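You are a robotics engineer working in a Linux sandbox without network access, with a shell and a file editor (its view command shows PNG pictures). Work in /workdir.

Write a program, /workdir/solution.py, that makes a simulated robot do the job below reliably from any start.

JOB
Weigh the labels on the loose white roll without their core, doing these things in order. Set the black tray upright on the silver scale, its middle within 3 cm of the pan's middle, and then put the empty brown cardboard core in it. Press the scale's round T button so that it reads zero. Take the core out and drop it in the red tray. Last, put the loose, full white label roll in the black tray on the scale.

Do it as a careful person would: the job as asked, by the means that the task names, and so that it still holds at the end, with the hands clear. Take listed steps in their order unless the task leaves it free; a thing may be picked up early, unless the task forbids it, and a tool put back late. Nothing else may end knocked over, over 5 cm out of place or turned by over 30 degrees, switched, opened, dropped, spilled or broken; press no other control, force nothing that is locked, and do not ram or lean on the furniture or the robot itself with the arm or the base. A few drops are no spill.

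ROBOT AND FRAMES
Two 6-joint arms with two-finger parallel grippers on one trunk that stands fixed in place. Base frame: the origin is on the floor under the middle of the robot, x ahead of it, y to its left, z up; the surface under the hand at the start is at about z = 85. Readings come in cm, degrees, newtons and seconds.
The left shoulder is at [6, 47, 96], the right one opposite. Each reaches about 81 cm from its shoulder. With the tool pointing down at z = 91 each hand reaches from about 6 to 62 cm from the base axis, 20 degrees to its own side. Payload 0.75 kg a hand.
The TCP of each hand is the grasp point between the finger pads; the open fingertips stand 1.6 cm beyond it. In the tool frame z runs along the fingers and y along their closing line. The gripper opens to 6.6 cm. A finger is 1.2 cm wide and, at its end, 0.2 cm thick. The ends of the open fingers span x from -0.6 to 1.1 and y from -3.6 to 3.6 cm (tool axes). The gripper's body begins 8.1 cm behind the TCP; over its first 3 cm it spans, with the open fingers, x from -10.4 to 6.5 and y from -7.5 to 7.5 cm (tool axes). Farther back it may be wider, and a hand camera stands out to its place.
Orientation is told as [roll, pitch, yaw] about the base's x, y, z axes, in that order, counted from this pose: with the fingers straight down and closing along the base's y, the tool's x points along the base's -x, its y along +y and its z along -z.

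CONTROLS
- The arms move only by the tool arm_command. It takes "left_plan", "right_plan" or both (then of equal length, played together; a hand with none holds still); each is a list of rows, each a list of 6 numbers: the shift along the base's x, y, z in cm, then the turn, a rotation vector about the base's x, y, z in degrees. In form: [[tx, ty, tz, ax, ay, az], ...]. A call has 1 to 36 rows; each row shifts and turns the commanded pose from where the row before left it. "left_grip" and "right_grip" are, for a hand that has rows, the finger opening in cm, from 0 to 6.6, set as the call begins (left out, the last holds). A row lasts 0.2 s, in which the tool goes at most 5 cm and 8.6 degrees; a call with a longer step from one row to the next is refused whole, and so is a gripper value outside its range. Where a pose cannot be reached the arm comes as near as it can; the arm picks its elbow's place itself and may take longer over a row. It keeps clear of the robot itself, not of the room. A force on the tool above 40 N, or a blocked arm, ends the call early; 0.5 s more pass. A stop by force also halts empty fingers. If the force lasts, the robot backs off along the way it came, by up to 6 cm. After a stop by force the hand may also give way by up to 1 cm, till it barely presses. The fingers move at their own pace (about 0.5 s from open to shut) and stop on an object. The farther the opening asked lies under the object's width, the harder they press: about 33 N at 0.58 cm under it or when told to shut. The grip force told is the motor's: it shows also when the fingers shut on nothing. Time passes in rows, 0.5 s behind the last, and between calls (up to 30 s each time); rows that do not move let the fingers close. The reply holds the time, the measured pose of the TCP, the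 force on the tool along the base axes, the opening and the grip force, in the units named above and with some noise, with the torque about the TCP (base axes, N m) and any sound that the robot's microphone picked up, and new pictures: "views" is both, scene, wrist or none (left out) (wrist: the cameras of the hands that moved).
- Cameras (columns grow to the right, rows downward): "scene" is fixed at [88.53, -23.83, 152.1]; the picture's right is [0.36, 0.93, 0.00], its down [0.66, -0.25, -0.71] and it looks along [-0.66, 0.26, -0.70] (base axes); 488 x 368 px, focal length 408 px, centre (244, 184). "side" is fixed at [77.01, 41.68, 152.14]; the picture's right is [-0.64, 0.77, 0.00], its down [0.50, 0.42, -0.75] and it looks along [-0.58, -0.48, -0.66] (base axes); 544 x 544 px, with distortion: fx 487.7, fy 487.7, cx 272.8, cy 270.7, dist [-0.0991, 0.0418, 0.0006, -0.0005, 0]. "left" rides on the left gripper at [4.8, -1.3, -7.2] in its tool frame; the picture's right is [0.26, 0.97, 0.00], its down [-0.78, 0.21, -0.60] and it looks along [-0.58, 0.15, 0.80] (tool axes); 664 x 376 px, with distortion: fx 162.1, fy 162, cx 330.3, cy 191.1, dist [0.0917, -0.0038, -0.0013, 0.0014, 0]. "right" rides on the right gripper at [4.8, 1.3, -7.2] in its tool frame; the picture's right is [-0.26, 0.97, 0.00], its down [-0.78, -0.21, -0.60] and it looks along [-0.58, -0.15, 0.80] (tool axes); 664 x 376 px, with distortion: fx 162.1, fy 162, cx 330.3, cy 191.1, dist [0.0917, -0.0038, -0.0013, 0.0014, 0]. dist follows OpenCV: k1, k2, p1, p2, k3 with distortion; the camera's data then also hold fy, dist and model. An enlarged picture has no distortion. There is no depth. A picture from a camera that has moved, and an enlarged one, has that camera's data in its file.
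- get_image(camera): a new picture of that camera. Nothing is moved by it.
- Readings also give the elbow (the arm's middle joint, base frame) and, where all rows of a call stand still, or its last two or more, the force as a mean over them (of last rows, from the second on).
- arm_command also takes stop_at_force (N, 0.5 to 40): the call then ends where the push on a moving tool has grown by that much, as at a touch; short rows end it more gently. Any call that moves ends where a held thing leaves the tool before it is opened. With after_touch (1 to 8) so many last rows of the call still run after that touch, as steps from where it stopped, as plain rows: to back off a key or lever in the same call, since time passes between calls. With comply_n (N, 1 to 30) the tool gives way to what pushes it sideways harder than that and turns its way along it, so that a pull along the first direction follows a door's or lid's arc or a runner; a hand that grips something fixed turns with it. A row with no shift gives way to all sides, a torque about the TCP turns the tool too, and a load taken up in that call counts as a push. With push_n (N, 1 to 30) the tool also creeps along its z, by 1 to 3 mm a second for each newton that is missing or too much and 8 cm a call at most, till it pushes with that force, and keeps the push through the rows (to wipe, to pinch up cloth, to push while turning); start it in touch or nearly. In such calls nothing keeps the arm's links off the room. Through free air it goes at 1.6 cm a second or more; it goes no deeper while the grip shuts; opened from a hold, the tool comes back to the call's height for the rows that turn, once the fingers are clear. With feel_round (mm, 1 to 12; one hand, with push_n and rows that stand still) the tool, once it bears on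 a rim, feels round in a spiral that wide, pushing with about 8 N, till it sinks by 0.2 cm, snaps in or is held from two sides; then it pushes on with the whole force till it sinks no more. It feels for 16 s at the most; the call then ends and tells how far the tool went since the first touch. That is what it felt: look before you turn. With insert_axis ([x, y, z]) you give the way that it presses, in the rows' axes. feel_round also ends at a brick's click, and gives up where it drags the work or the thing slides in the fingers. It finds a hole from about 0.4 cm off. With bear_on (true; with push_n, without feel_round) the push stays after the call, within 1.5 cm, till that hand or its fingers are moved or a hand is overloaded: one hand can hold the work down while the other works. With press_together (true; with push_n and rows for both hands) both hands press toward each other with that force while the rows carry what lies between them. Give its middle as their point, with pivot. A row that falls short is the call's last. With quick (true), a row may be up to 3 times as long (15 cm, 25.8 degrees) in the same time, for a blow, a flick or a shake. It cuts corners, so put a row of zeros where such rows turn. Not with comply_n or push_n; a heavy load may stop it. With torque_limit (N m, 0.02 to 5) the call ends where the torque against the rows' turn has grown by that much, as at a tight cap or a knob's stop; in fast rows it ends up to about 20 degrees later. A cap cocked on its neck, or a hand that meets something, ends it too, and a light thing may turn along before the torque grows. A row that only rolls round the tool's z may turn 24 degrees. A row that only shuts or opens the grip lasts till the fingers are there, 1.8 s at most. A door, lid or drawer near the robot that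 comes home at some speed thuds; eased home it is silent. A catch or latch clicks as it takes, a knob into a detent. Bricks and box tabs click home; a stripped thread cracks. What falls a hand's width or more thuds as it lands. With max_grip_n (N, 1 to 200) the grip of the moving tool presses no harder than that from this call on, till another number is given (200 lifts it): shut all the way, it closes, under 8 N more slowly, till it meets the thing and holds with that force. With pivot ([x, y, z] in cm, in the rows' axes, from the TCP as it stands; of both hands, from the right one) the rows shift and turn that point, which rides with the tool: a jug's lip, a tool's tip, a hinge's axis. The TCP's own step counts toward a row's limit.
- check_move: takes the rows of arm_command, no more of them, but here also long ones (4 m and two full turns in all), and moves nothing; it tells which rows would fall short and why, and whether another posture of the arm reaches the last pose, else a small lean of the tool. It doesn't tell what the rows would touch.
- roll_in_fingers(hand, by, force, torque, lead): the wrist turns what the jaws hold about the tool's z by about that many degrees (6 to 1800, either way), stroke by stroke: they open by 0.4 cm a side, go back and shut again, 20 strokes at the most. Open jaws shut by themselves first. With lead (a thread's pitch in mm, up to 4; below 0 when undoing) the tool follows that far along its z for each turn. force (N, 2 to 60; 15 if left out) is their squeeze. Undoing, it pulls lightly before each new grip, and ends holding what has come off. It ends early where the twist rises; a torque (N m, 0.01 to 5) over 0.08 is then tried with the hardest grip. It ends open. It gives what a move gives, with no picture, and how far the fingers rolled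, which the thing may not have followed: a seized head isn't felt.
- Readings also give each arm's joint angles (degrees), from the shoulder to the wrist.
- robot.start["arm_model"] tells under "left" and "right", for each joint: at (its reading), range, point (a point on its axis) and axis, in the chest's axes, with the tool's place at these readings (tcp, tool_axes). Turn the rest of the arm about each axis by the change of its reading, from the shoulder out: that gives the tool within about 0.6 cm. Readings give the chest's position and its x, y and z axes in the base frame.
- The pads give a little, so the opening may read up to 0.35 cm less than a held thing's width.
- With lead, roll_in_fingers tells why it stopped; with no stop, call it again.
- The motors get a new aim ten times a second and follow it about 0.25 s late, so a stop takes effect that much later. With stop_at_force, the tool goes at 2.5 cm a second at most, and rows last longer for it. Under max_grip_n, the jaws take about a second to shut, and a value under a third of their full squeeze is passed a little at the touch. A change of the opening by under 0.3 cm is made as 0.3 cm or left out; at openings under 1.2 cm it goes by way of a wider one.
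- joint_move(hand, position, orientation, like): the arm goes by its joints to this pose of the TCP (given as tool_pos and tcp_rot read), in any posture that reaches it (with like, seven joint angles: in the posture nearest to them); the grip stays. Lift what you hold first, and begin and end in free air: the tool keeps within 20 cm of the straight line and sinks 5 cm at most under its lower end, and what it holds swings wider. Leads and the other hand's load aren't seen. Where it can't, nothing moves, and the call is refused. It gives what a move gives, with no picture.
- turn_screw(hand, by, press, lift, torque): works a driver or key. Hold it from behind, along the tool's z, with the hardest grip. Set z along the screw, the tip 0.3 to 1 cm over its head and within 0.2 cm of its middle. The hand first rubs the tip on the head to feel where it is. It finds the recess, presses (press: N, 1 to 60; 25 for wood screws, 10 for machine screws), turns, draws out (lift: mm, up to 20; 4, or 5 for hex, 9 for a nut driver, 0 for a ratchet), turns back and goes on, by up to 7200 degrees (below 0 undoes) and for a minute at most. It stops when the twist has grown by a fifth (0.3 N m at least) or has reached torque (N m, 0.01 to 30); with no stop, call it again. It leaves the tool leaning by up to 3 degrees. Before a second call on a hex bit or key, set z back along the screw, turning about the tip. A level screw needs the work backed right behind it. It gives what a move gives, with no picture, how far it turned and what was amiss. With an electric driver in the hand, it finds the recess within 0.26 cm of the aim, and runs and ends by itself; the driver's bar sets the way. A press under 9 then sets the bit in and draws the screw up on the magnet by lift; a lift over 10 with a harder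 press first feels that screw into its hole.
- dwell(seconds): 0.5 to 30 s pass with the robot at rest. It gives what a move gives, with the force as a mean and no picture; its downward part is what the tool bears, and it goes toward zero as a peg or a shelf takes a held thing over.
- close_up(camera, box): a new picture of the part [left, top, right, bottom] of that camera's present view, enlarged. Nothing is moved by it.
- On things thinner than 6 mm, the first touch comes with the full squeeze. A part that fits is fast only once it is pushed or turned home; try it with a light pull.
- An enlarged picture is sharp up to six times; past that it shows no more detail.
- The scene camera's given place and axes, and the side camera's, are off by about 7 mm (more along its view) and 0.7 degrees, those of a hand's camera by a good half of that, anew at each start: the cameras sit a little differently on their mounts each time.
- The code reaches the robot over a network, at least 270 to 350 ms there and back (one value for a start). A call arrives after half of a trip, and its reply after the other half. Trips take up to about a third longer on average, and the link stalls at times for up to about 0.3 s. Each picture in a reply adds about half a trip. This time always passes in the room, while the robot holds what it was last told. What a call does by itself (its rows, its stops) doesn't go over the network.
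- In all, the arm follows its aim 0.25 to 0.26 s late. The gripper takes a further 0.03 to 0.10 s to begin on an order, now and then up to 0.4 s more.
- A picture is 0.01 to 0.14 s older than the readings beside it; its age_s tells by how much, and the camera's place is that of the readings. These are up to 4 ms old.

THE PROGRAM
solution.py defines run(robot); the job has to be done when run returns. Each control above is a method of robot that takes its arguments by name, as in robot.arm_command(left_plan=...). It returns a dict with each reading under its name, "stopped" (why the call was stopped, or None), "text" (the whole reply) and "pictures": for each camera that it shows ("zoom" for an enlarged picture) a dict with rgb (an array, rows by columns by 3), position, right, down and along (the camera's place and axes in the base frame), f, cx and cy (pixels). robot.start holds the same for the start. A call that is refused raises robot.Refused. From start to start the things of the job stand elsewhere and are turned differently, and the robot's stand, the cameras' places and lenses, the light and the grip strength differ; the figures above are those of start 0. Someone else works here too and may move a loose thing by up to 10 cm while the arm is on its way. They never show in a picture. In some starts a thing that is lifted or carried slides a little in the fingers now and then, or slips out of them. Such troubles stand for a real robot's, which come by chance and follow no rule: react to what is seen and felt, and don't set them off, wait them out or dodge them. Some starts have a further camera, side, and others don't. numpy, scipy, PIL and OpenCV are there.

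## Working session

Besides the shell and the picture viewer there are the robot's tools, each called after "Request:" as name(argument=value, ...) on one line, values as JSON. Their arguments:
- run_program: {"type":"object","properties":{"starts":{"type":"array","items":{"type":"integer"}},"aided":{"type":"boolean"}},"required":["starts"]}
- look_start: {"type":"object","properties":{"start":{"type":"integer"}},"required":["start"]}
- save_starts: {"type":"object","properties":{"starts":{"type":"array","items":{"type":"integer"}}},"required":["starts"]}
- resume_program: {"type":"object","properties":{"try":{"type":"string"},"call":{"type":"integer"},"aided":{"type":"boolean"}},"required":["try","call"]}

Start 0 reads:
clock: 0.0
left_tool_pos: [27.54, 9.28, 105.78]
left_tcp_rot: [0.5, 0.3, -0.1]
left_force: [0.1, -0.4, 0.8]
left_torque: [0.0, -0.03, 0.01]
left_finger_gap: 6.61
left_gripper_force: 0.1
left_joint angles: [60.2, 15.5, 0.0, 69.8, 0.1, 95.4, 60.1]
left_elbow: [12.79, 35.03, 123.3]
right_tool_pos: [32.21, -14.62, 105.86]
right_tcp_rot: [-0.4, 0.5, 0.1]
right_force: [0.2, 0.1, 1.0]
right_torque: [-0.06, 0.03, -0.01]
right_finger_gap: 6.61
right_gripper_force: 0.1
right_joint angles: [50.9, 11.7, 0.0, 75.1, 0.2, 93.8, 50.8]
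right_elbow: [13.5, -37.7, 124.21]
chest position: [0.0, -0.01, 96.01]
chest axes: [[1.0, 0.0, 0.0], [0.0, 1.0, 0.0], [0.0, 0.0, 1.0]]
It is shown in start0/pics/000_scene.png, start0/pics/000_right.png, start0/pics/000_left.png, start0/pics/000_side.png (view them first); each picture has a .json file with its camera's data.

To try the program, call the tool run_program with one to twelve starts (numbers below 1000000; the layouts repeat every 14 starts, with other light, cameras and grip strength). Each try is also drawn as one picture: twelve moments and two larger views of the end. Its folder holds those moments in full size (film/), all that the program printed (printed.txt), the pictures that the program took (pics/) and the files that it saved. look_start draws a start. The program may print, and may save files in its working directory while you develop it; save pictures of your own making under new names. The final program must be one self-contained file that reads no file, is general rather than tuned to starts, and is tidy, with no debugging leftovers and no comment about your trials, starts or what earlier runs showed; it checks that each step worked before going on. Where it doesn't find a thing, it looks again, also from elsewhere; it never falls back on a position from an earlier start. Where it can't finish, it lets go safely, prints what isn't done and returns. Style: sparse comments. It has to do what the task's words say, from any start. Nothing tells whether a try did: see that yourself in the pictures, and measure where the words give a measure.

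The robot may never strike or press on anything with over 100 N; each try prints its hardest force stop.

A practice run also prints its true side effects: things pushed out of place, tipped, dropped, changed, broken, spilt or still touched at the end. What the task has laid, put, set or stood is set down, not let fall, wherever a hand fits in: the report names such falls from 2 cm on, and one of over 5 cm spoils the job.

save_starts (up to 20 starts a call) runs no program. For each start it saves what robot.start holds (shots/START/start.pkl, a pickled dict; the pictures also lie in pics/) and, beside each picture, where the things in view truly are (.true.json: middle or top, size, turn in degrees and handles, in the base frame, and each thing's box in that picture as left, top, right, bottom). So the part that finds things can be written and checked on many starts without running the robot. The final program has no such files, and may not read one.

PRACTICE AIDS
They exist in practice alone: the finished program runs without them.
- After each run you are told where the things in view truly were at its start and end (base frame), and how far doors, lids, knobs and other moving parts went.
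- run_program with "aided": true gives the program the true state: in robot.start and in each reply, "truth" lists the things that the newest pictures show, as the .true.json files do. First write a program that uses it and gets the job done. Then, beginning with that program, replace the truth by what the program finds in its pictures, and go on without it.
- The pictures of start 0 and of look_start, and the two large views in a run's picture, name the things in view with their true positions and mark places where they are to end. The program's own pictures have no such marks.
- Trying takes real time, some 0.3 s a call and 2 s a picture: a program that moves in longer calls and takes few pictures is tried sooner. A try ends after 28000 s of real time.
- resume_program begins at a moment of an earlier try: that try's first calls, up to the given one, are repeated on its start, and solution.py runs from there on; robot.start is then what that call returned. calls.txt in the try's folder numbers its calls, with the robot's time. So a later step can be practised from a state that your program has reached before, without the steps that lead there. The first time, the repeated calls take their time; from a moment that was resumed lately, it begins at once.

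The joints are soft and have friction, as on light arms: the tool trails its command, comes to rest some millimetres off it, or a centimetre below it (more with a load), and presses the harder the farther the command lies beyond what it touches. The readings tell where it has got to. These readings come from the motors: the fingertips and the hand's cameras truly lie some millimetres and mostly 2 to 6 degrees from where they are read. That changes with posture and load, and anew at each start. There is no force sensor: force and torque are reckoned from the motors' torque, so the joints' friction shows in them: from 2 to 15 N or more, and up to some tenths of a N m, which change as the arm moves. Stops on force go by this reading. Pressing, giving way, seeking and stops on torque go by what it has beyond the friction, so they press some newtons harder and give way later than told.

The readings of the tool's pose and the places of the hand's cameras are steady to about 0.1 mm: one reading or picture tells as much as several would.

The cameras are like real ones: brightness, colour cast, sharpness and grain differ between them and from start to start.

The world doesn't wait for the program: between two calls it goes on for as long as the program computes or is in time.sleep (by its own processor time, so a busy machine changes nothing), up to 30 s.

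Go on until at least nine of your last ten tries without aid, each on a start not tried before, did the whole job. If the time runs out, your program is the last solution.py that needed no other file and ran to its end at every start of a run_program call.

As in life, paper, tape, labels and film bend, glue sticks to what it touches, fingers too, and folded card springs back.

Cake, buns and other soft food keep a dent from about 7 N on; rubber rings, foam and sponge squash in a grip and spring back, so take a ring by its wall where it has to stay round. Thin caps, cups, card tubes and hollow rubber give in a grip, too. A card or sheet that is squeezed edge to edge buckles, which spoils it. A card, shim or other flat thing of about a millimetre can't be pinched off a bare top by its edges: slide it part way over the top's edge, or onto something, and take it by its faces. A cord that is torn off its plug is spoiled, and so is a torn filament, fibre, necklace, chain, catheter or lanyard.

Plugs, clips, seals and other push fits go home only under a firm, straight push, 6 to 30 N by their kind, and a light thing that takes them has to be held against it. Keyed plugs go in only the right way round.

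```bash
cd /workdir; ls -laR . | head -60; nproc; free -g; python3 -c "import cv2, scipy, numpy, PIL; print(cv2.__version__, scipy.__version__, numpy.__version__)"; pip list 2>/dev/null
```

```text
.:
total 16
drwxr-xr-x  4 agent agent 4096 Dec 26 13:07 .
drwxr-xr-x 22 root  root  4096 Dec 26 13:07 ..
drwxr-xr-x  2 agent agent 4096 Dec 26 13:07 pics
drwxr-xr-x  3 agent agent 4096 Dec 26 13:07 start0

./pics:
total 8
drwxr-xr-x 2 agent agent 4096 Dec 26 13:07 .
drwxr-xr-x 4 agent agent 4096 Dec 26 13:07 ..

./start0:
total 12
drwxr-xr-x 3 agent agent 4096 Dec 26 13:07 .
drwxr-xr-x 4 agent agent 4096 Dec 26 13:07 ..
drwxr-xr-x 2 agent agent 4096 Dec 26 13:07 pics

./start0/pics:
total 1312
drwxr-xr-x 2 agent agent   4096 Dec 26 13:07 .
drwxr-xr-x 3 agent agent   4096 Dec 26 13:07 ..
-rw-r--r-- 1 agent agent    274 Jan  1  1970 000_left.json
-rw-r--r-- 1 agent agent 327073 Jan  1  1970 000_left.png
-rw-r--r-- 1 agent agent    277 Jan  1  1970 000_right.json
-rw-r--r-- 1 agent agent 343140 Jan  1  1970 000_right.png
-rw-r--r-- 1 agent agent    195 Jan  1  1970 000_scene.json
-rw-r--r-- 1 agent agent 265417 Jan  1  1970 000_scene.png
-rw-r--r-- 1 agent agent    274 Jan  1  1970 000_side.json
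-rw-r--r-- 1 agent agent 378639 Jan  1  1970 000_side.png
2
               total        used        free      shared  buff/cache   available
Mem:               3           0           3           0           0           3
Swap:              0           0           0
4.12.0 1.16.1 2.3.5
```

View /workdir/start0/pics/000_scene.png

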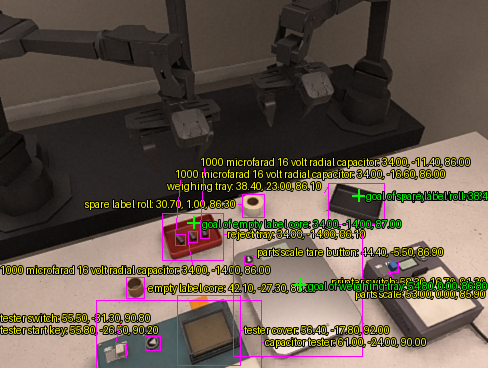

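View /workdir/start0/pics/000_right.png

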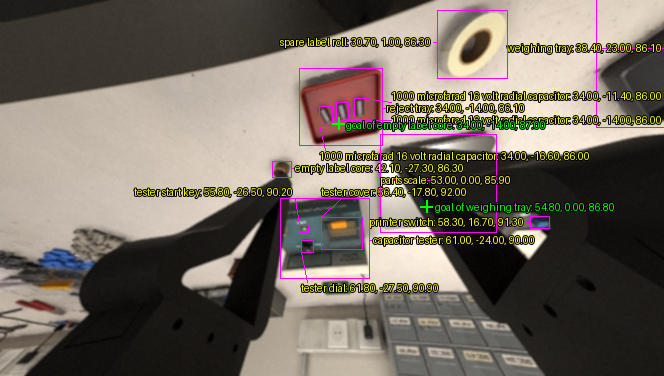

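View /workdir/start0/pics/000_left.png

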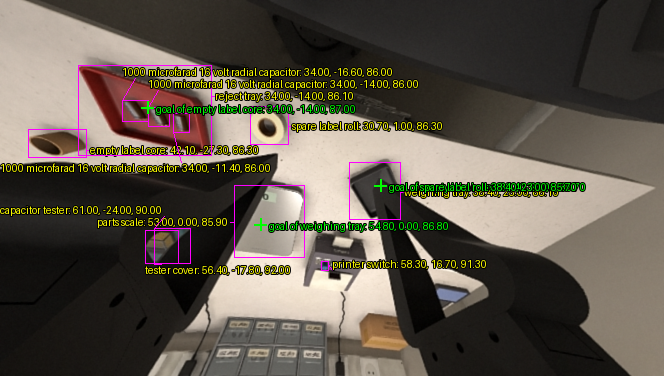

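View /workdir/start0/pics/000_side.png

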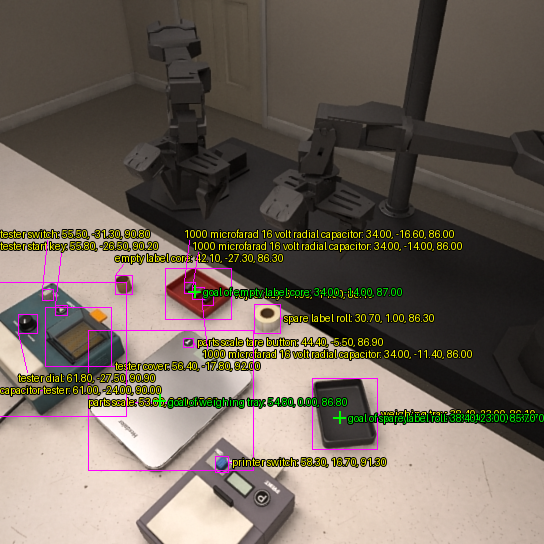

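Request:
save_starts(starts=[0,1,2,3,4,5,6,7,8,9,10,11,12,13,14,15,16,17,18,19])

```text
shots/0: start.pkl, pics/000_scene.true.json, pics/000_right.true.json, pics/000_left.true.json, pics/000_side.true.json
shots/1: start.pkl, pics/000_scene.true.json, pics/000_right.true.json, pics/000_left.true.json, pics/000_side.true.json
shots/2: start.pkl, pics/000_scene.true.json, pics/000_right.true.json, pics/000_left.true.json, pics/000_side.true.json
shots/3: start.pkl, pics/000_scene.true.json, pics/000_right.true.json, pics/000_left.true.json, pics/000_side.true.json
shots/4: start.pkl, pics/000_scene.true.json, pics/000_right.true.json, pics/000_left.true.json, pics/000_side.true.json
shots/5: start.pkl, pics/000_scene.true.json, pics/000_right.true.json, pics/000_left.true.json, pics/000_side.true.json
shots/6: start.pkl, pics/000_scene.true.json, pics/000_right.true.json, pics/000_left.true.json, pics/000_side.true.json
shots/7: start.pkl, pics/000_scene.true.json, pics/000_right.true.json, pics/000_left.true.json, pics/000_side.true.json
shots/8: start.pkl, pics/000_scene.true.json, pics/000_right.true.json, pics/000_left.true.json, pics/000_side.true.json
shots/9: start.pkl, pics/000_scene.true.json, pics/000_right.true.json, pics/000_left.true.json, pics/000_side.true.json
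shots/10: start.pkl, pics/000_scene.true.json, pics/000_right.true.json, pics/000_left.true.json, pics/000_side.true.json
shots/11: start.pkl, pics/000_scene.true.json, pics/000_right.true.json, pics/000_left.true.json, pics/000_side.true.json
shots/12: start.pkl, pics/000_scene.true.json, pics/000_right.true.json, pics/000_left.true.json, pics/000_side.true.json
shots/13: start.pkl, pics/000_scene.true.json, pics/000_right.true.json, pics/000_left.true.json, pics/000_side.true.json
shots/14: start.pkl, pics/000_scene.true.json, pics/000_right.true.json, pics/000_left.true.json, pics/000_side.true.json
shots/15: start.pkl, pics/000_scene.true.json, pics/000_right.true.json, pics/000_left.true.json, pics/000_side.true.json
shots/16: start.pkl, pics/000_scene.true.json, pics/000_right.true.json, pics/000_left.true.json, pics/000_side.true.json
shots/17: start.pkl, pics/000_scene.true.json, pics/000_right.true.json, pics/000_left.true.json, pics/000_side.true.json
shots/18: start.pkl, pics/000_scene.true.json, pics/000_right.true.json, pics/000_left.true.json, pics/000_side.true.json
shots/19: start.pkl, pics/000_scene.true.json, pics/000_right.true.json, pics/000_left.true.json, pics/000_side.true.json
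```

```bash
cd /workdir; cat start0/pics/*.json; ls -R shots | head -40
```

```text
{"position": [22.77, 7.89, 113.04], "right": [-0.2543, 0.9671, 0.0105], "down": [0.7808, 0.1989, 0.5923], "along": [0.5707, 0.1588, -0.8057], "f": 162.1, "cx": 330.3, "cy": 191.1, "fy": 162.0, "dist": [0.0917, -0.0038, -0.0013, 0.0014, 0], "model": "radial", "age_s": 0.056}{"position": [27.39, -13.25, 113.12], "right": [0.2549, 0.9669, -0.0093], "down": [0.782, -0.2005, 0.5902], "along": [0.5688, -0.1578, -0.8072], "f": 162.1, "cx": 330.3, "cy": 191.1, "fy": 162.0, "dist": [0.0917, -0.0038, -0.0013, 0.0014, 0], "model": "radial", "age_s": 0.033}{"position": [88.53, -23.83, 152.1], "right": [0.3586, 0.9335, 0.0], "down": [0.6558, -0.2519, -0.7117], "along": [-0.6643, 0.2552, -0.7025], "f": 407.9, "cx": 244.0, "cy": 184.0, "age_s": 0.033}{"position": [77.01, 41.68, 152.14], "right": [-0.641, 0.7675, 0.0], "down": [0.5039, 0.4209, -0.7543], "along": [-0.5789, -0.4835, -0.6565], "f": 487.7, "cx": 272.8, "cy": 270.7, "fy": 487.7, "dist": [-0.0991, 0.0418, 0.0006, -0.0005, 0], "model": "radial", "age_s": 0.047}shots:
0
1
10
11
12
13
14
15
16
17
18
19
2
3
4
5
6
7
8
9

shots/0:
pics
start.pkl

shots/0/pics:
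000_left.json
000_left.png
000_left.true.json
000_right.json
000_right.png
000_right.true.json
000_scene.json
000_scene.png
000_scene.true.json
000_side.json
000_side.png
000_side.true.json
```

```bash
cd /workdir; python3 -c "
import json,pickle
d=json.load(open('shots/0/pics/000_scene.true.json'))
print(json.dumps(d,indent=None)[:6000])
s=pickle.load(open('shots/0/start.pkl','rb'))
for k,v in s.items():
    if k=='pictures':
        for c,p in v.items(): print(c,{a:(b if a!='rgb' else b.shape) for a,b in p.items()})
    else: print(k,repr(v))
"
```

```text
{"time_s": 0.0, "things": [{"name": "weighing tray", "centre": [38.4, 23.0, 86.1], "size": [11.0, 8.0, 2.2], "yaw": -135.0, "tilt": 0, "foot_top_z": [85.0, 87.2], "box": [328, 183, 384, 224]}, {"name": "parts scale pan", "top": [54.8, 0.0, 86.8], "size": [14.6, 14.0], "yaw": -90.0}, {"name": "empty label core", "centre": [42.1, -27.3, 86.3], "size": [2.8, 2.7, 2.6], "yaw": 161.0, "tilt": 0, "foot_top_z": [85.0, 87.6], "box": [126, 277, 144, 298]}, {"name": "parts scale tare button", "centre": [44.4, -5.5, 86.9], "handles": [[44.4, -5.5, 87.1]], "moves": "slides", "axis": [0.0, 0.0, -1.0], "now": -0.0, "shut_open": [0.0, 0.2], "box": [244, 255, 253, 264]}, {"name": "reject tray", "centre": [34.0, -14.0, 86.1], "size": [11.0, 8.0, 2.2], "yaw": -90.0, "tilt": 0, "foot_top_z": [85.0, 87.2], "box": [162, 213, 223, 260]}, {"name": "spare label roll", "centre": [30.7, 1.0, 86.3], "size": [4.8, 4.6, 2.6], "yaw": -9.0, "tilt": 0, "foot_top_z": [85.0, 87.6], "box": [242, 194, 264, 217]}, {"name": "1000 microfarad 16 volt radial capacitor", "centre": [34.0, -14.0, 86.0], "size": [2.1, 1.3, 1.3], "yaw": 8.0, "tilt": 0, "foot_top_z": [85.4, 86.7], "box": [188, 231, 197, 242]}, {"name": "1000 microfarad 16 volt radial capacitor",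 "centre": [34.0, -16.6, 86.0], "size": [2.1, 1.3, 1.3], "yaw": 16.0, "tilt": 0, "foot_top_z": [85.4, 86.7], "box": [175, 234, 185, 245]}, {"name": "1000 microfarad 16 volt radial capacitor", "centre": [34.0, -11.4, 86.0], "size": [2.1, 1.3, 1.3], "yaw": 0.0, "tilt": 0, "foot_top_z": [85.4, 86.7], "box": [200, 227, 209, 238]}, {"name": "tester cover", "centre": [56.4, -17.8, 92.0], "handles": [[52.8, -17.8, 92.3]], "moves": "turns", "axis": [0.0, 1.0, 0.0], "pivot": [61.3, -17.8, 90.4], "now": -0.0, "shut_open": [0.0, 100.0], "box": [177, 295, 240, 365]}, {"name": "tester start key", "centre": [55.8, -26.5, 90.2], "handles": [[55.8, -26.5, 90.3]], "moves": "slides", "axis": [0.0, 0.0, -1.0], "now": -0.0, "shut_open": [0.0, 0.2], "box": [145, 336, 160, 350]}, {"name": "parts scale", "centre": [53.0, 0.0, 85.9], "size": [17.0, 22.0, 1.8], "yaw": -90.0, "tilt": 0, "foot_top_z": [85.0, 86.8], "box": [233, 233, 362, 356]}, {"name": "tester switch", "centre": [55.5, -31.3, 90.8], "handles": [[55.5, -31.3, 91.0]], "moves": "slides", "axis": [0.0, -1.0, 0.0], "now": 0.0, "shut_open": [0.0, 1.4], "box": [115, 343, 126, 357]}, {"name": "printer switch", "centre": [58.3, 16.7, 91.3], "handles": [[58.3, 16.7, 91.5]], "moves": "slides", "axis": [0.0, -1.0, 0.0], "now": 0.0, "shut_open": [0.0, 1.4], "box": [387, 261, 398, 272]}, {"name": "tester dial", "centre": [61.8, -27.5, 90.9], "handles": [[61.8, -27.5, 91.3]], "moves": "turns", "axis": [0.0, 0.0, -1.0], "pivot": [61.8, -27.5, 90.0], "now": 0.0, "shut_open": [0.0, 120.0]}, {"name": "capacitor tester", "centre": [61.0, -24.0, 90.0], "size": [22.0, 17.0, 10.0], "yaw": -90.0, "tilt": 0, "foot_top_z": [85.0, 95.0], "box": [96, 300, 261, 368]}]}
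stopped None
text 'clock: 0.0\nleft_tool_pos: [27.54, 9.28, 105.78]\nleft_tcp_rot: [0.5, 0.3, -0.1]\nleft_force: [0.1, -0.4, 0.8]\nleft_torque: [0.0, -0.03, 0.01]\nleft_finger_gap: 6.61\nleft_gripper_force: 0.1\nleft_joint angles: [60.2, 15.5, 0.0, 69.8, 0.1, 95.4, 60.1]\nleft_elbow: [12.79, 35.03, 123.3]\nright_tool_pos: [32.21, -14.62, 105.86]\nright_tcp_rot: [-0.4, 0.5, 0.1]\nright_force: [0.2, 0.1, 1.0]\nright_torque: [-0.06, 0.03, -0.01]\nright_finger_gap: 6.61\nright_gripper_force: 0.1\nright_joint angles: [50.9, 11.7, 0.0, 75.1, 0.2, 93.8, 50.8]\nright_elbow: [13.5, -37.7, 124.21]\nchest position: [0.0, -0.01, 96.01]\nchest axes: [[1.0, 0.0, 0.0], [0.0, 1.0, 0.0], [0.0, 0.0, 1.0]]'
clock 0.0
left_tool_pos [27.54, 9.28, 105.78]
left_tcp_rot [0.5, 0.3, -0.1]
left_force [0.1, -0.4, 0.8]
left_torque [0.0, -0.03, 0.01]
left_finger_gap 6.61
left_gripper_force 0.1
left_joint angles [60.2, 15.5, 0.0, 69.8, 0.1, 95.4, 60.1]
left_elbow [12.79, 35.03, 123.3]
right_tool_pos [32.21, -14.62, 105.86]
right_tcp_rot [-0.4, 0.5, 0.1]
right_force [0.2, 0.1, 1.0]
right_torque [-0.06, 0.03, -0.01]
right_finger_gap 6.61
right_gripper_force 0.1
right_joint angles [50.9, 11.7, 0.0, 75.1, 0.2, 93.8, 50.8]
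right_elbow [13.5, -37.7, 124.21]
chest position [0.0, -0.01, 96.01]
chest axes [[1.0, 0.0, 0.0], [0.0, 1.0, 0.0], [0.0, 0.0, 1.0]]
scene {'position': array([ 88.53, -23.83, 152.1 ]), 'right': array([0.3586, 0.9335, 0.    ]), 'down': array([ 0.6558, -0.2519, -0.7117]), 'along': array([-0.6643,  0.2552, -0.7025]), 'f': 407.9, 'cx': 244.0, 'cy': 184.0, 'age_s': 0.033, 'rgb': (368, 488, 3)}
right {'position': array([ 27.39, -13.25, 113.12]), 'right': array([ 0.2549,  0.9669, -0.0093]), 'down': array([ 0.782 , -0.2005,  0.5902]), 'along': array([ 0.5688, -0.1578, -0.8072]), 'f': 162.1, 'cx': 330.3, 'cy': 191.1, 'fy': 162.0, 'dist': array([ 0.0917, -0.0038, -0.0013,  0.0014,  0.    ]), 'model': 'radial', 'age_s': 0.033, 'rgb': (376, 664, 3)}
left {'position': array([ 22.77,   7.89, 113.04]), 'right': array([-0.2543,  0.9671,  0.0105]), 'down': array([0.7808, 0.1989, 0.5923]), 'along': array([ 0.5707,  0.1588, -0.8057]), 'f': 162.1, 'cx': 330.3, 'cy': 191.1, 'fy': 162.0, 'dist': array([ 0.0917, -0.0038, -0.0013,  0.0014,  0.    ]), 'model': 'radial', 'age_s': 0.056, 'rgb': (376, 664, 3)}
side {'position': array([ 77.01,  41.68, 152.14]), 'right': array([-0.641 ,  0.7675,  0.    ]), 'down': array([ 0.5039,  0.4209, -0.7543]), 'along': array([-0.5789, -0.4835, -0.6565]), 'f': 487.7, 'cx': 272.8, 'cy': 270.7, 'fy': 487.7, 'dist': array([-0.0991,  0.0418,  0.0006, -0.0005,  0.    ]), 'model': 'radial', 'age_s': 0.047, 'rgb': (544, 544, 3)}
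arm_model {'left': {'at': [60.24, 15.52, 0.0, 69.77, 0.07, 95.38, 60.13], 'range': [[-175.0, 175.0], [-104.0, 70.0], [0.0, 0.0], [2.0, 178.0], [-175.0, 175.0], [-105.0, 126.0], [-175.0, 175.0]], 'point': [[6.0, 47.0, -4.8], [6.0, 47.0, 0.0], [6.0, 47.0, 0.0], [12.83, 35.05, 27.31], [22.72, 17.74, 28.95], [27.67, 9.09, 29.78], [27.6, 9.19, 19.3]], 'axis': [[0.0, 0.0, -1.0], [0.8682, 0.4963, 0.0], [0.0, 0.0, 0.0], [0.8682, 0.4963, 0.0], [-0.4946, 0.8652, -0.0821], [0.8682, 0.4962, -0.0013], [0.0069, -0.0095, 0.9999]], 'slides': [False, False, False, False, False, False, False], 'tcp': [27.54, 9.28, 9.8], 'tool_axes': [[-1.0, 0.0012, 0.0061], [0.0013, 1.0, 0.0095], [-0.0061, 0.0095, -0.9999]]}, 'right': {'at': [50.95, 11.7, 0.0, 75.14, 0.17, 93.8, 50.84], 'range': [[-175.0, 175.0], [-104.0, 70.0], [0.0, 0.0], [2.0, 178.0], [-175.0, 175.0], [-105.0, 126.0], [-175.0, 175.0]], 'point': [[6.0, -47.0, -4.81], [6.0, -47.0, 0.0], [6.0, -47.0, 0.0], [13.51, -37.75, 28.17], [26.09, -22.24, 29.28], [32.38, -14.49, 29.83], [32.28, -14.56, 19.35]], 'axis': [[0.0, 0.0, 1.0], [-0.7766, 0.63, 0.0], [0.0, 0.0, 0.0], [-0.7766, 0.63, 0.0], [0.6291, 0.7754, 0.0553], [-0.7767, 0.6299, 0.0029], [-0.0092, -0.0067, -0.9999]], 'slides': [False, False, False, False, False, False, False], 'tcp': [32.2, -14.62, 9.85], 'tool_axes': [[-1.0, -0.0012, 0.0084], [-0.0013, 1.0, -0.0067], [-0.0084, -0.0067, -0.9999]]}}
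```

```bash
cd /workdir; mkdir -p v; python3 -c "
import cv2,numpy as np
ims=[cv2.imread(f'shots/{i}/pics/000_scene.png') for i in range(16)]
print([i.shape for i in ims])
ims=[cv2.resize(i,(488,368)) for i in ims]
for k,i in enumerate(ims): cv2.putText(i,str(k),(5,25),0,0.8,(0,255,255),2)
cv2.imwrite('v/a.png',np.vstack([np.hstack(ims[r*4:r*4+4]) for r in range(4)]))
"
```

```text
[(368, 488, 3), (368, 488, 3), (368, 488, 3), (368, 488, 3), (368, 488, 3), (368, 488, 3), (368, 488, 3), (368, 488, 3), (368, 488, 3), (368, 488, 3), (368, 488, 3), (368, 488, 3), (368, 488, 3), (368, 488, 3), (368, 488, 3), (368, 488, 3)]
```

View /workdir/v/a.png

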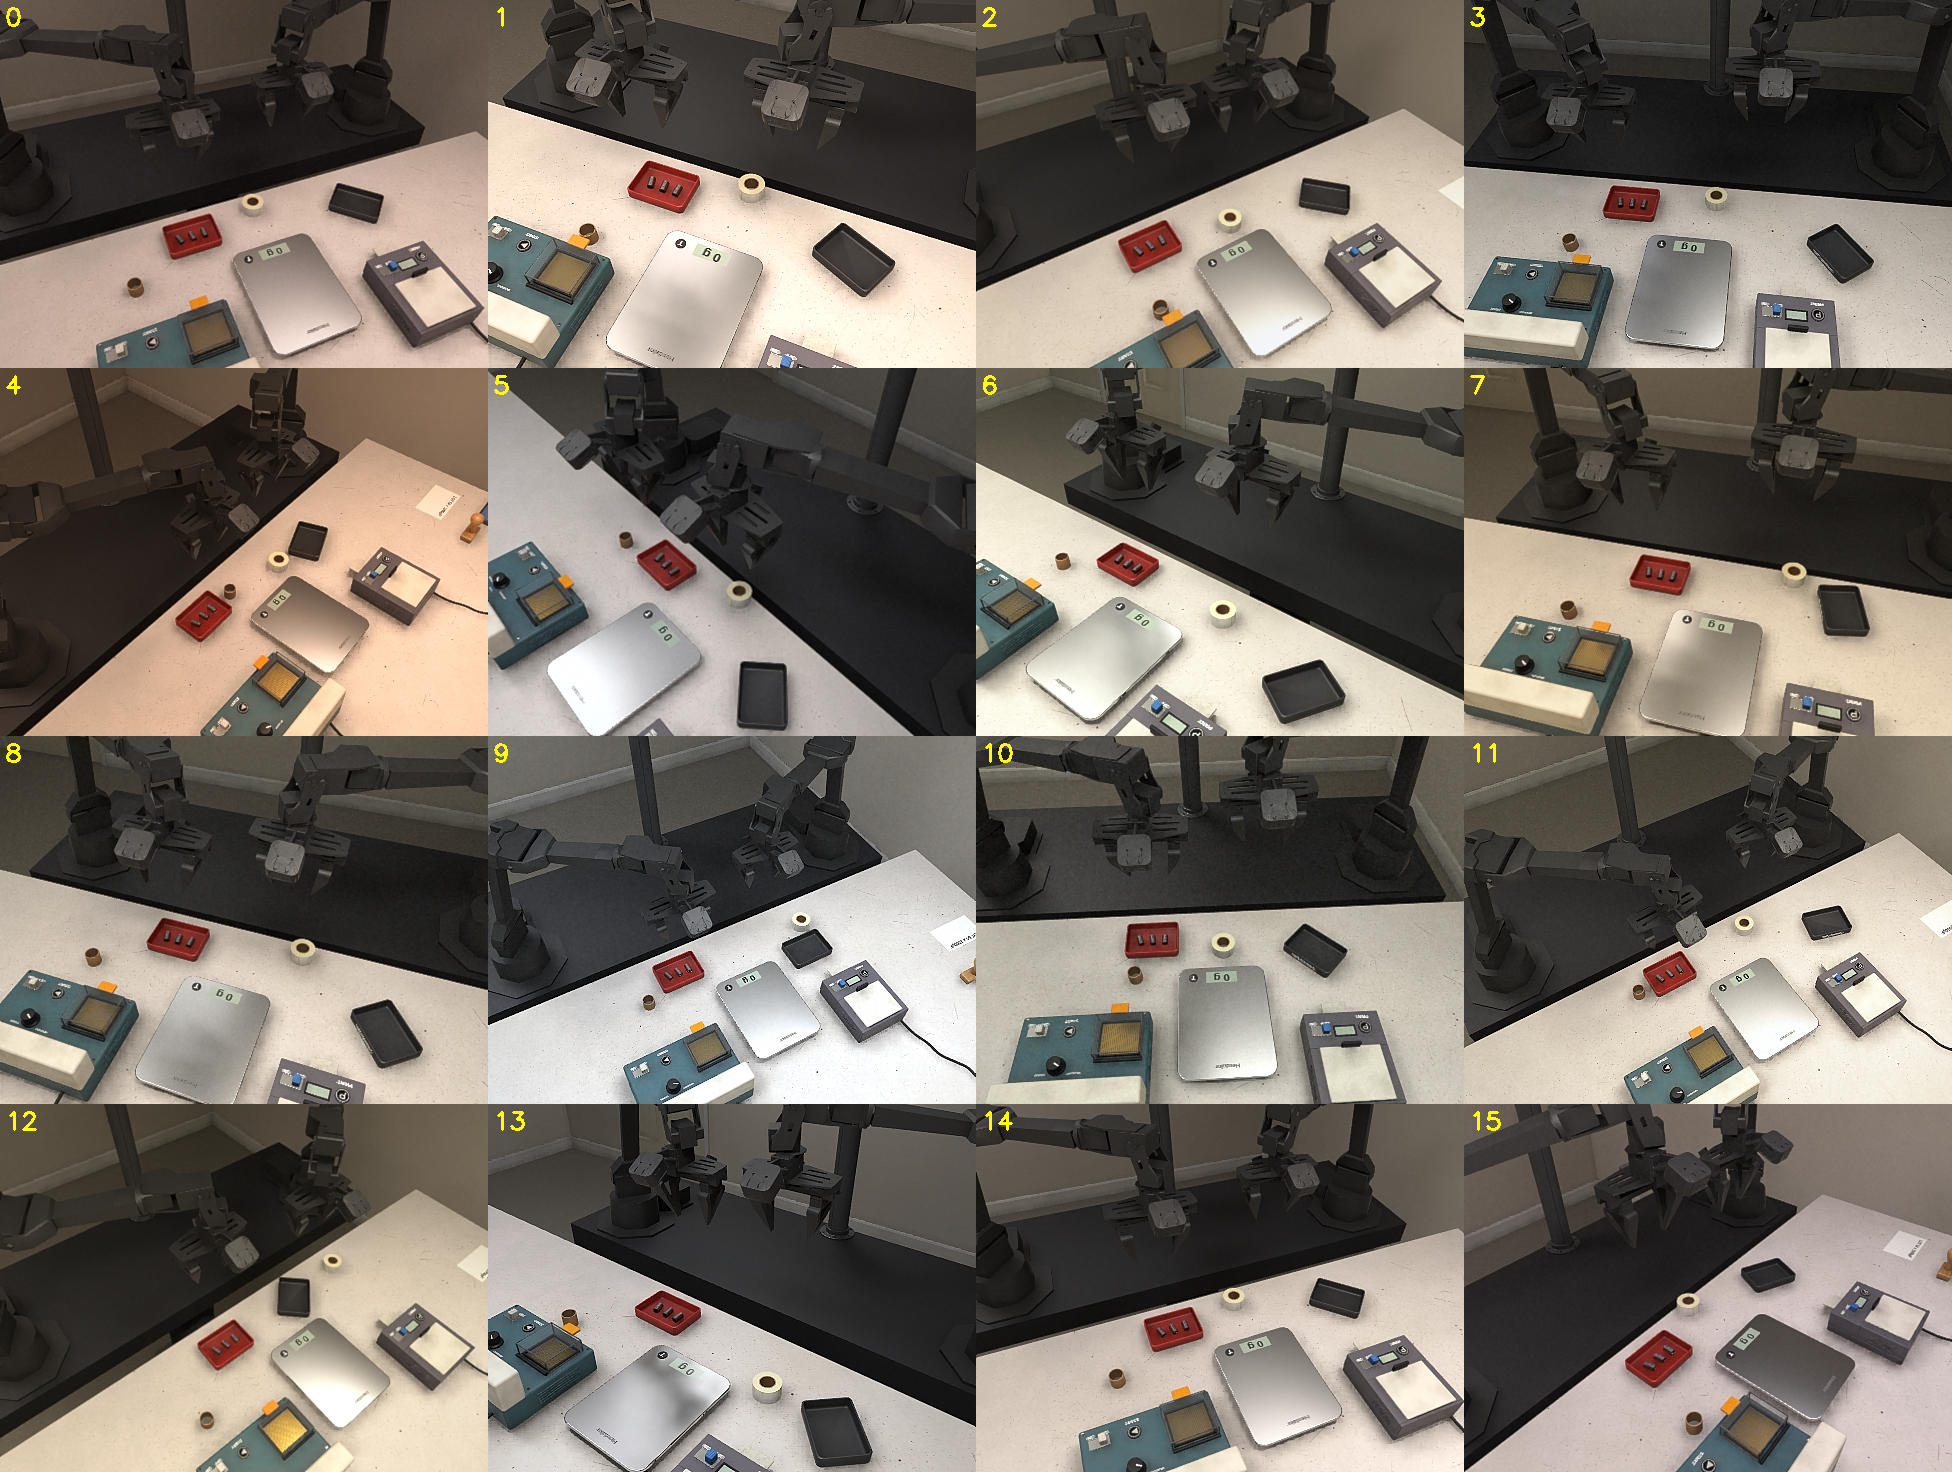

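```bash
cd /workdir; cat > truth.py <<'E'
import json,glob,pickle
def truth(i):
    T={}
    for f in sorted(glob.glob(f'shots/{i}/pics/000_*.true.json')):
        for t in json.load(open(f))['things']:
            T.setdefault(t['name'],t)
    return T
def start(i):
    return pickle.load(open(f'shots/{i}/start.pkl','rb'))
E
python3 -c "
from truth import *
names=set()
for i in range(20):
    T=truth(i); s=start(i); names|=set(T)
    o=[]
    for n in ['weighing tray','empty label core','spare label roll','reject tray','parts scale','parts scale tare button']:
        t=T.get(n)
        o.append(f\"{t['centre']} {t.get('yaw','')}\" if t else None)
    print(i,*o,sep=' | ')
print(names)
for i in range(20):
    s=start(i);T=truth(i)
    print(i,s['left_tool_pos'],s['right_tool_pos'],s['chest position'],list(s['pictures']),s['pictures']['scene']['position'],s['pictures']['scene']['f'], T['weighing tray']['size'],T['empty label core']['size'],T['spare label roll']['size'], s['pictures']['left']['f'])
"
```

```text
0 | [38.4, 23.0, 86.1] -135.0 | [42.1, -27.3, 86.3] 161.0 | [30.7, 1.0, 86.3] -9.0 | [34.0, -14.0, 86.1] -90.0 | [53.0, 0.0, 85.9] -90.0 | [44.4, -5.5, 86.9] 
1 | [31.1, 21.0, 86.1] -115.0 | [43.2, -20.7, 86.3] -16.0 | [23.6, 0.7, 86.3] 70.0 | [29.0, -14.0, 86.1] -90.0 | [48.0, 0.0, 85.9] -90.0 | [39.4, -5.5, 86.9] 
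2 | [36.6, 25.6, 86.1] -135.0 | [42.8, -18.1, 86.3] -63.0 | [31.9, 3.2, 86.3] -54.0 | [29.0, -14.0, 86.1] -90.0 | [48.0, 0.0, 85.9] -90.0 | [39.4, -5.5, 86.9] 
3 | [36.9, 29.4, 86.1] 36.0 | [40.7, -23.8, 86.3] 131.0 | [25.8, 4.0, 86.3] 100.0 | [29.0, -14.0, 86.1] -90.0 | [48.0, 0.0, 85.9] -90.0 | [39.4, -5.5, 86.9] 
4 | [33.5, 20.1, 86.1] -69.0 | [29.0, -5.2, 86.3] -39.0 | [32.2, 9.3, 86.3] 7.0 | [29.0, -14.0, 86.1] -90.0 | [48.0, 0.0, 85.9] -90.0 | [39.4, -5.5, 86.9] 
5 | [34.4, 19.8, 86.1] -136.0 | [31.4, -25.5, 86.3] -26.0 | [23.3, 2.0, 86.3] 105.0 | [29.0, -14.0, 86.1] -90.0 | [48.0, 0.0, 85.9] -90.0 | [39.4, -5.5, 86.9] 
6 | [40.2, 25.4, 86.1] -34.0 | [41.6, -30.4, 86.3] -34.0 | [34.3, 5.6, 86.3] -70.0 | [34.0, -19.0, 86.1] -90.0 | [53.0, -5.0, 85.9] -90.0 | [44.4, -10.5, 86.9] 
7 | [29.8, 22.4, 86.1] 11.0 | [42.0, -28.1, 86.3] 106.0 | [23.1, 12.5, 86.3] -176.0 | [29.0, -14.0, 86.1] -90.0 | [48.0, 0.0, 85.9] -90.0 | [39.4, -5.5, 86.9] 
8 | [37.4, 28.6, 86.1] 37.0 | [39.0, -27.8, 86.3] -168.0 | [24.4, 10.8, 86.3] -149.0 | [29.0, -14.0, 86.1] -90.0 | [48.0, 0.0, 85.9] -90.0 | [39.4, -5.5, 86.9] 
9 | [38.0, 18.0, 86.1] -90.0 | [33.8, -23.8, 86.3] -58.0 | [29.9, 21.5, 86.3] -100.0 | [29.0, -14.0, 86.1] -90.0 | [48.0, 0.0, 85.9] -90.0 | [39.4, -5.5, 86.9] 
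10 | [33.6, 24.7, 86.1] 45.0 | [37.7, -12.0, 86.3] 8.0 | [31.5, 5.8, 86.3] 122.0 | [29.0, -9.0, 86.1] -90.0 | [48.0, 5.0, 85.9] -90.0 | [39.4, -0.5, 86.9] 
11 | [36.9, 28.1, 86.1] 74.0 | [29.7, -22.7, 86.3] 80.0 | [26.5, 9.3, 86.3] 119.0 | [29.0, -14.0, 86.1] -90.0 | [48.0, 0.0, 85.9] -90.0 | [39.4, -5.5, 86.9] 
12 | [33.8, 12.6, 86.1] 136.0 | [45.6, -22.6, 86.3] 33.0 | [32.1, 28.3, 86.3] -10.0 | [34.0, -9.0, 86.1] -90.0 | [53.0, 5.0, 85.9] -90.0 | [44.4, -0.5, 86.9] 
13 | [40.7, 30.8, 86.1] -137.0 | [47.0, -22.5, 86.3] 136.0 | [39.5, 18.0, 86.3] -173.0 | [34.0, -9.0, 86.1] -90.0 | [53.0, 5.0, 85.9] -90.0 | [44.4, -0.5, 86.9] 
14 | [38.4, 23.0, 86.1] -135.0 | [42.1, -27.3, 86.3] 161.0 | [30.7, 1.0, 86.3] -9.0 | [34.0, -14.0, 86.1] -90.0 | [53.0, 0.0, 85.9] -90.0 | [44.4, -5.5, 86.9] 
15 | [31.1, 21.0, 86.1] -115.0 | [43.2, -20.7, 86.3] -16.0 | [23.6, 0.7, 86.3] 70.0 | [29.0, -14.0, 86.1] -90.0 | [48.0, 0.0, 85.9] -90.0 | [39.4, -5.5, 86.9] 
16 | [36.6, 25.6, 86.1] -135.0 | [42.8, -18.1, 86.3] -63.0 | [31.9, 3.2, 86.3] -54.0 | [29.0, -14.0, 86.1] -90.0 | [48.0, 0.0, 85.9] -90.0 | [39.4, -5.5, 86.9] 
17 | [36.9, 29.4, 86.1] 36.0 | [40.7, -23.8, 86.3] 131.0 | [25.8, 4.0, 86.3] 100.0 | [29.0, -14.0, 86.1] -90.0 | [48.0, 0.0, 85.9] -90.0 | [39.4, -5.5, 86.9] 
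18 | [33.5, 20.1, 86.1] -69.0 | [29.0, -5.2, 86.3] -39.0 | [32.2, 9.3, 86.3] 7.0 | [29.0, -14.0, 86.1] -90.0 | [48.0, 0.0, 85.9] -90.0 | [39.4, -5.5, 86.9] 
19 | [34.4, 19.8, 86.1] -136.0 | [31.4, -25.5, 86.3] -26.0 | [23.3, 2.0, 86.3] 105.0 | [29.0, -14.0, 86.1] -90.0 | [48.0, 0.0, 85.9] -90.0 | [39.4, -5.5, 86.9] 
{'print key', 'weighing tray', 'label printer', 'spare label roll', 'parts scale tare button', '1000 microfarad 16 volt radial capacitor', 'reject tray', 'tester cover', 'printer lid', 'label roll', 'printer switch', 'tester dial', 'parts scale pan', 'tester switch', 'parts scale', 'capacitor tester', 'tester start key', 'empty label core'}
0 [27.54, 9.28, 105.78] [32.21, -14.62, 105.86] [0.0, -0.01, 96.01] ['scene', 'right', 'left', 'side'] [ 88.53 -23.83 152.1 ] 407.9 [11.0, 8.0, 2.2] [2.8, 2.7, 2.6] [4.8, 4.6, 2.6] 162.1
1 [27.6, 9.11, 105.74] [32.19, -14.73, 105.79] [-0.01, -0.0, 96.01] ['scene', 'right', 'left', 'side'] [ 80.03  20.47 157.14] 504.7 [11.0, 8.0, 2.2] [2.8, 2.7, 2.6] [4.8, 4.6, 2.6] 162.1
2 [27.93, 7.87, 108.54] [27.27, -9.97, 108.79] [-0.0, -0.0, 96.01] ['scene', 'right', 'left', 'side'] [ 77.89 -27.32 152.75] 398.0 [11.0, 8.0, 2.2] [2.8, 2.7, 2.6] [4.8, 4.6, 2.6] 162.1
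3 [26.25, 12.51, 110.23] [30.9, -17.34, 105.83] [-0.0, 0.02, 96.0] ['scene', 'right', 'left', 'side'] [ 87.93   8.84 156.53] 433.5 [11.0, 8.0, 2.2] [2.8, 2.7, 2.6] [4.8, 4.6, 2.6] 162.1
4 [27.31, 9.77, 108.94] [27.19, -10.17, 105.79] [-0.02, -0.01, 95.99] ['scene', 'right', 'left', 'side'] [ 76.98 -59.16 181.  ] 505.5 [11.0, 8.0, 2.2] [2.8, 2.7, 2.6] [4.8, 4.6, 2.6] 162.1
5 [28.35, 6.32, 105.72] [31.09, -16.86, 105.89] [0.01, -0.01, 96.02] ['scene', 'right', 'left', 'side'] [ 61.5   42.24 156.98] 457.1 [11.0, 8.0, 2.2] [2.8, 2.7, 2.6] [4.8, 4.6, 2.6] 162.1
6 [28.25, 6.71, 105.67] [31.05, -17.01, 105.88] [-0.02, 0.01, 95.99] ['scene', 'right', 'left', 'side'] [ 84.62  42.46 150.01] 482.2 [11.0, 8.0, 2.2] [2.8, 2.7, 2.6] [4.8, 4.6, 2.6] 162.1
7 [27.23, 9.98, 109.99] [31.18, -16.83, 105.81] [-0.0, -0.02, 96.0] ['scene', 'right', 'left', 'side'] [ 87.73   9.7  152.99] 439.7 [11.0, 8.0, 2.2] [2.8, 2.7, 2.6] [4.8, 4.6, 2.6] 162.1
8 [27.76, 8.49, 105.79] [32.96, -12.76, 105.78] [-0.0, 0.02, 96.01] ['scene', 'right', 'left', 'side'] [ 86.6   19.96 155.82] 464.7 [11.0, 8.0, 2.2] [2.8, 2.7, 2.6] [4.8, 4.6, 2.6] 162.1
9 [27.26, 9.98, 105.73] [32.74, -13.57, 105.78] [-0.0, -0.01, 96.01] ['scene', 'right', 'left', 'side'] [ 97.63 -36.69 188.35] 505.5 [11.0, 8.0, 2.2] [2.8, 2.7, 2.6] [4.8, 4.6, 2.6] 162.1
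10 [26.03, 12.84, 110.68] [28.03, -7.31, 105.69] [-0.01, 0.02, 96.0] ['scene', 'right', 'left', 'side'] [ 82.88   2.86 156.56] 412.8 [11.0, 8.0, 2.2] [2.8, 2.7, 2.6] [4.8, 4.6, 2.6] 162.1
11 [26.69, 11.35, 110.55] [32.14, -14.85, 105.75] [-0.01, -0.02, 96.01] ['scene', 'right', 'left', 'side'] [ 90.   -39.99 191.19] 505.5 [11.0, 8.0, 2.2] [2.8, 2.7, 2.6] [4.8, 4.6, 2.6] 162.1
12 [31.19, 16.84, 105.86] [27.97, -7.58, 105.73] [-0.01, 0.02, 95.97] ['scene', 'right', 'left', 'side'] [ 70.91 -33.98 164.76] 390.5 [11.0, 8.0, 2.2] [2.8, 2.7, 2.6] [4.8, 4.6, 2.6] 162.1
13 [26.39, 12.02, 107.86] [28.15, -6.99, 105.73] [0.0, -0.02, 96.01] ['scene', 'right', 'left', 'side'] [ 90.85  48.54 146.03] 505.5 [11.0, 8.0, 2.2] [2.8, 2.7, 2.6] [4.8, 4.6, 2.6] 162.1
14 [27.28, 9.95, 105.82] [31.75, -15.53, 105.87] [-0.01, -0.01, 96.0] ['scene', 'right', 'left', 'side'] [ 89.06 -24.6  151.15] 409.9 [11.0, 8.0, 2.2] [2.8, 2.7, 2.6] [4.8, 4.6, 2.6] 162.1
15 [26.7, 11.44, 108.96] [26.52, -11.75, 111.83] [-0.01, 0.0, 95.99] ['scene', 'right', 'left', 'side'] [ 67.31 -48.85 145.4 ] 414.6 [11.0, 8.0, 2.2] [2.8, 2.7, 2.6] [4.8, 4.6, 2.6] 162.1
16 [27.92, 7.87, 109.89] [32.55, -14.06, 105.76] [-0.01, 0.0, 95.97] ['scene', 'right', 'left', 'side'] [ 87.66  35.33 145.11] 505.5 [11.0, 8.0, 2.2] [2.8, 2.7, 2.6] [4.8, 4.6, 2.6] 162.1
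17 [27.67, 8.76, 105.73] [31.32, -16.56, 105.82] [0.01, 0.0, 95.99] ['scene', 'right', 'left', 'side'] [ 86.93 -31.25 144.36] 433.9 [11.0, 8.0, 2.2] [2.8, 2.7, 2.6] [4.8, 4.6, 2.6] 162.1
18 [36.25, 20.95, 105.8] [26.28, -12.33, 109.59] [0.0, 0.0, 96.0] ['scene', 'right', 'left', 'side'] [ 86.26  -2.75 153.34] 411.0 [11.0, 8.0, 2.2] [2.8, 2.7, 2.6] [4.8, 4.6, 2.6] 162.1
19 [27.92, 8.05, 105.73] [31.9, -15.16, 105.83] [-0.02, 0.01, 96.0] ['scene', 'right', 'left', 'side'] [ 83.78  13.36 153.47] 476.7 [11.0, 8.0, 2.2] [2.8, 2.7, 2.6] [4.8, 4.6, 2.6] 162.1
```

```bash
cd /workdir; python3 -c "
import cv2,numpy as np
ims=[]
for i in [0,4,9]:
    ims.append(np.hstack([cv2.imread(f'shots/{i}/pics/000_{c}.png') for c in ['right','left']]))
cv2.imwrite('v/a.png',np.vstack(ims))
"
```

```text
(no output)
```

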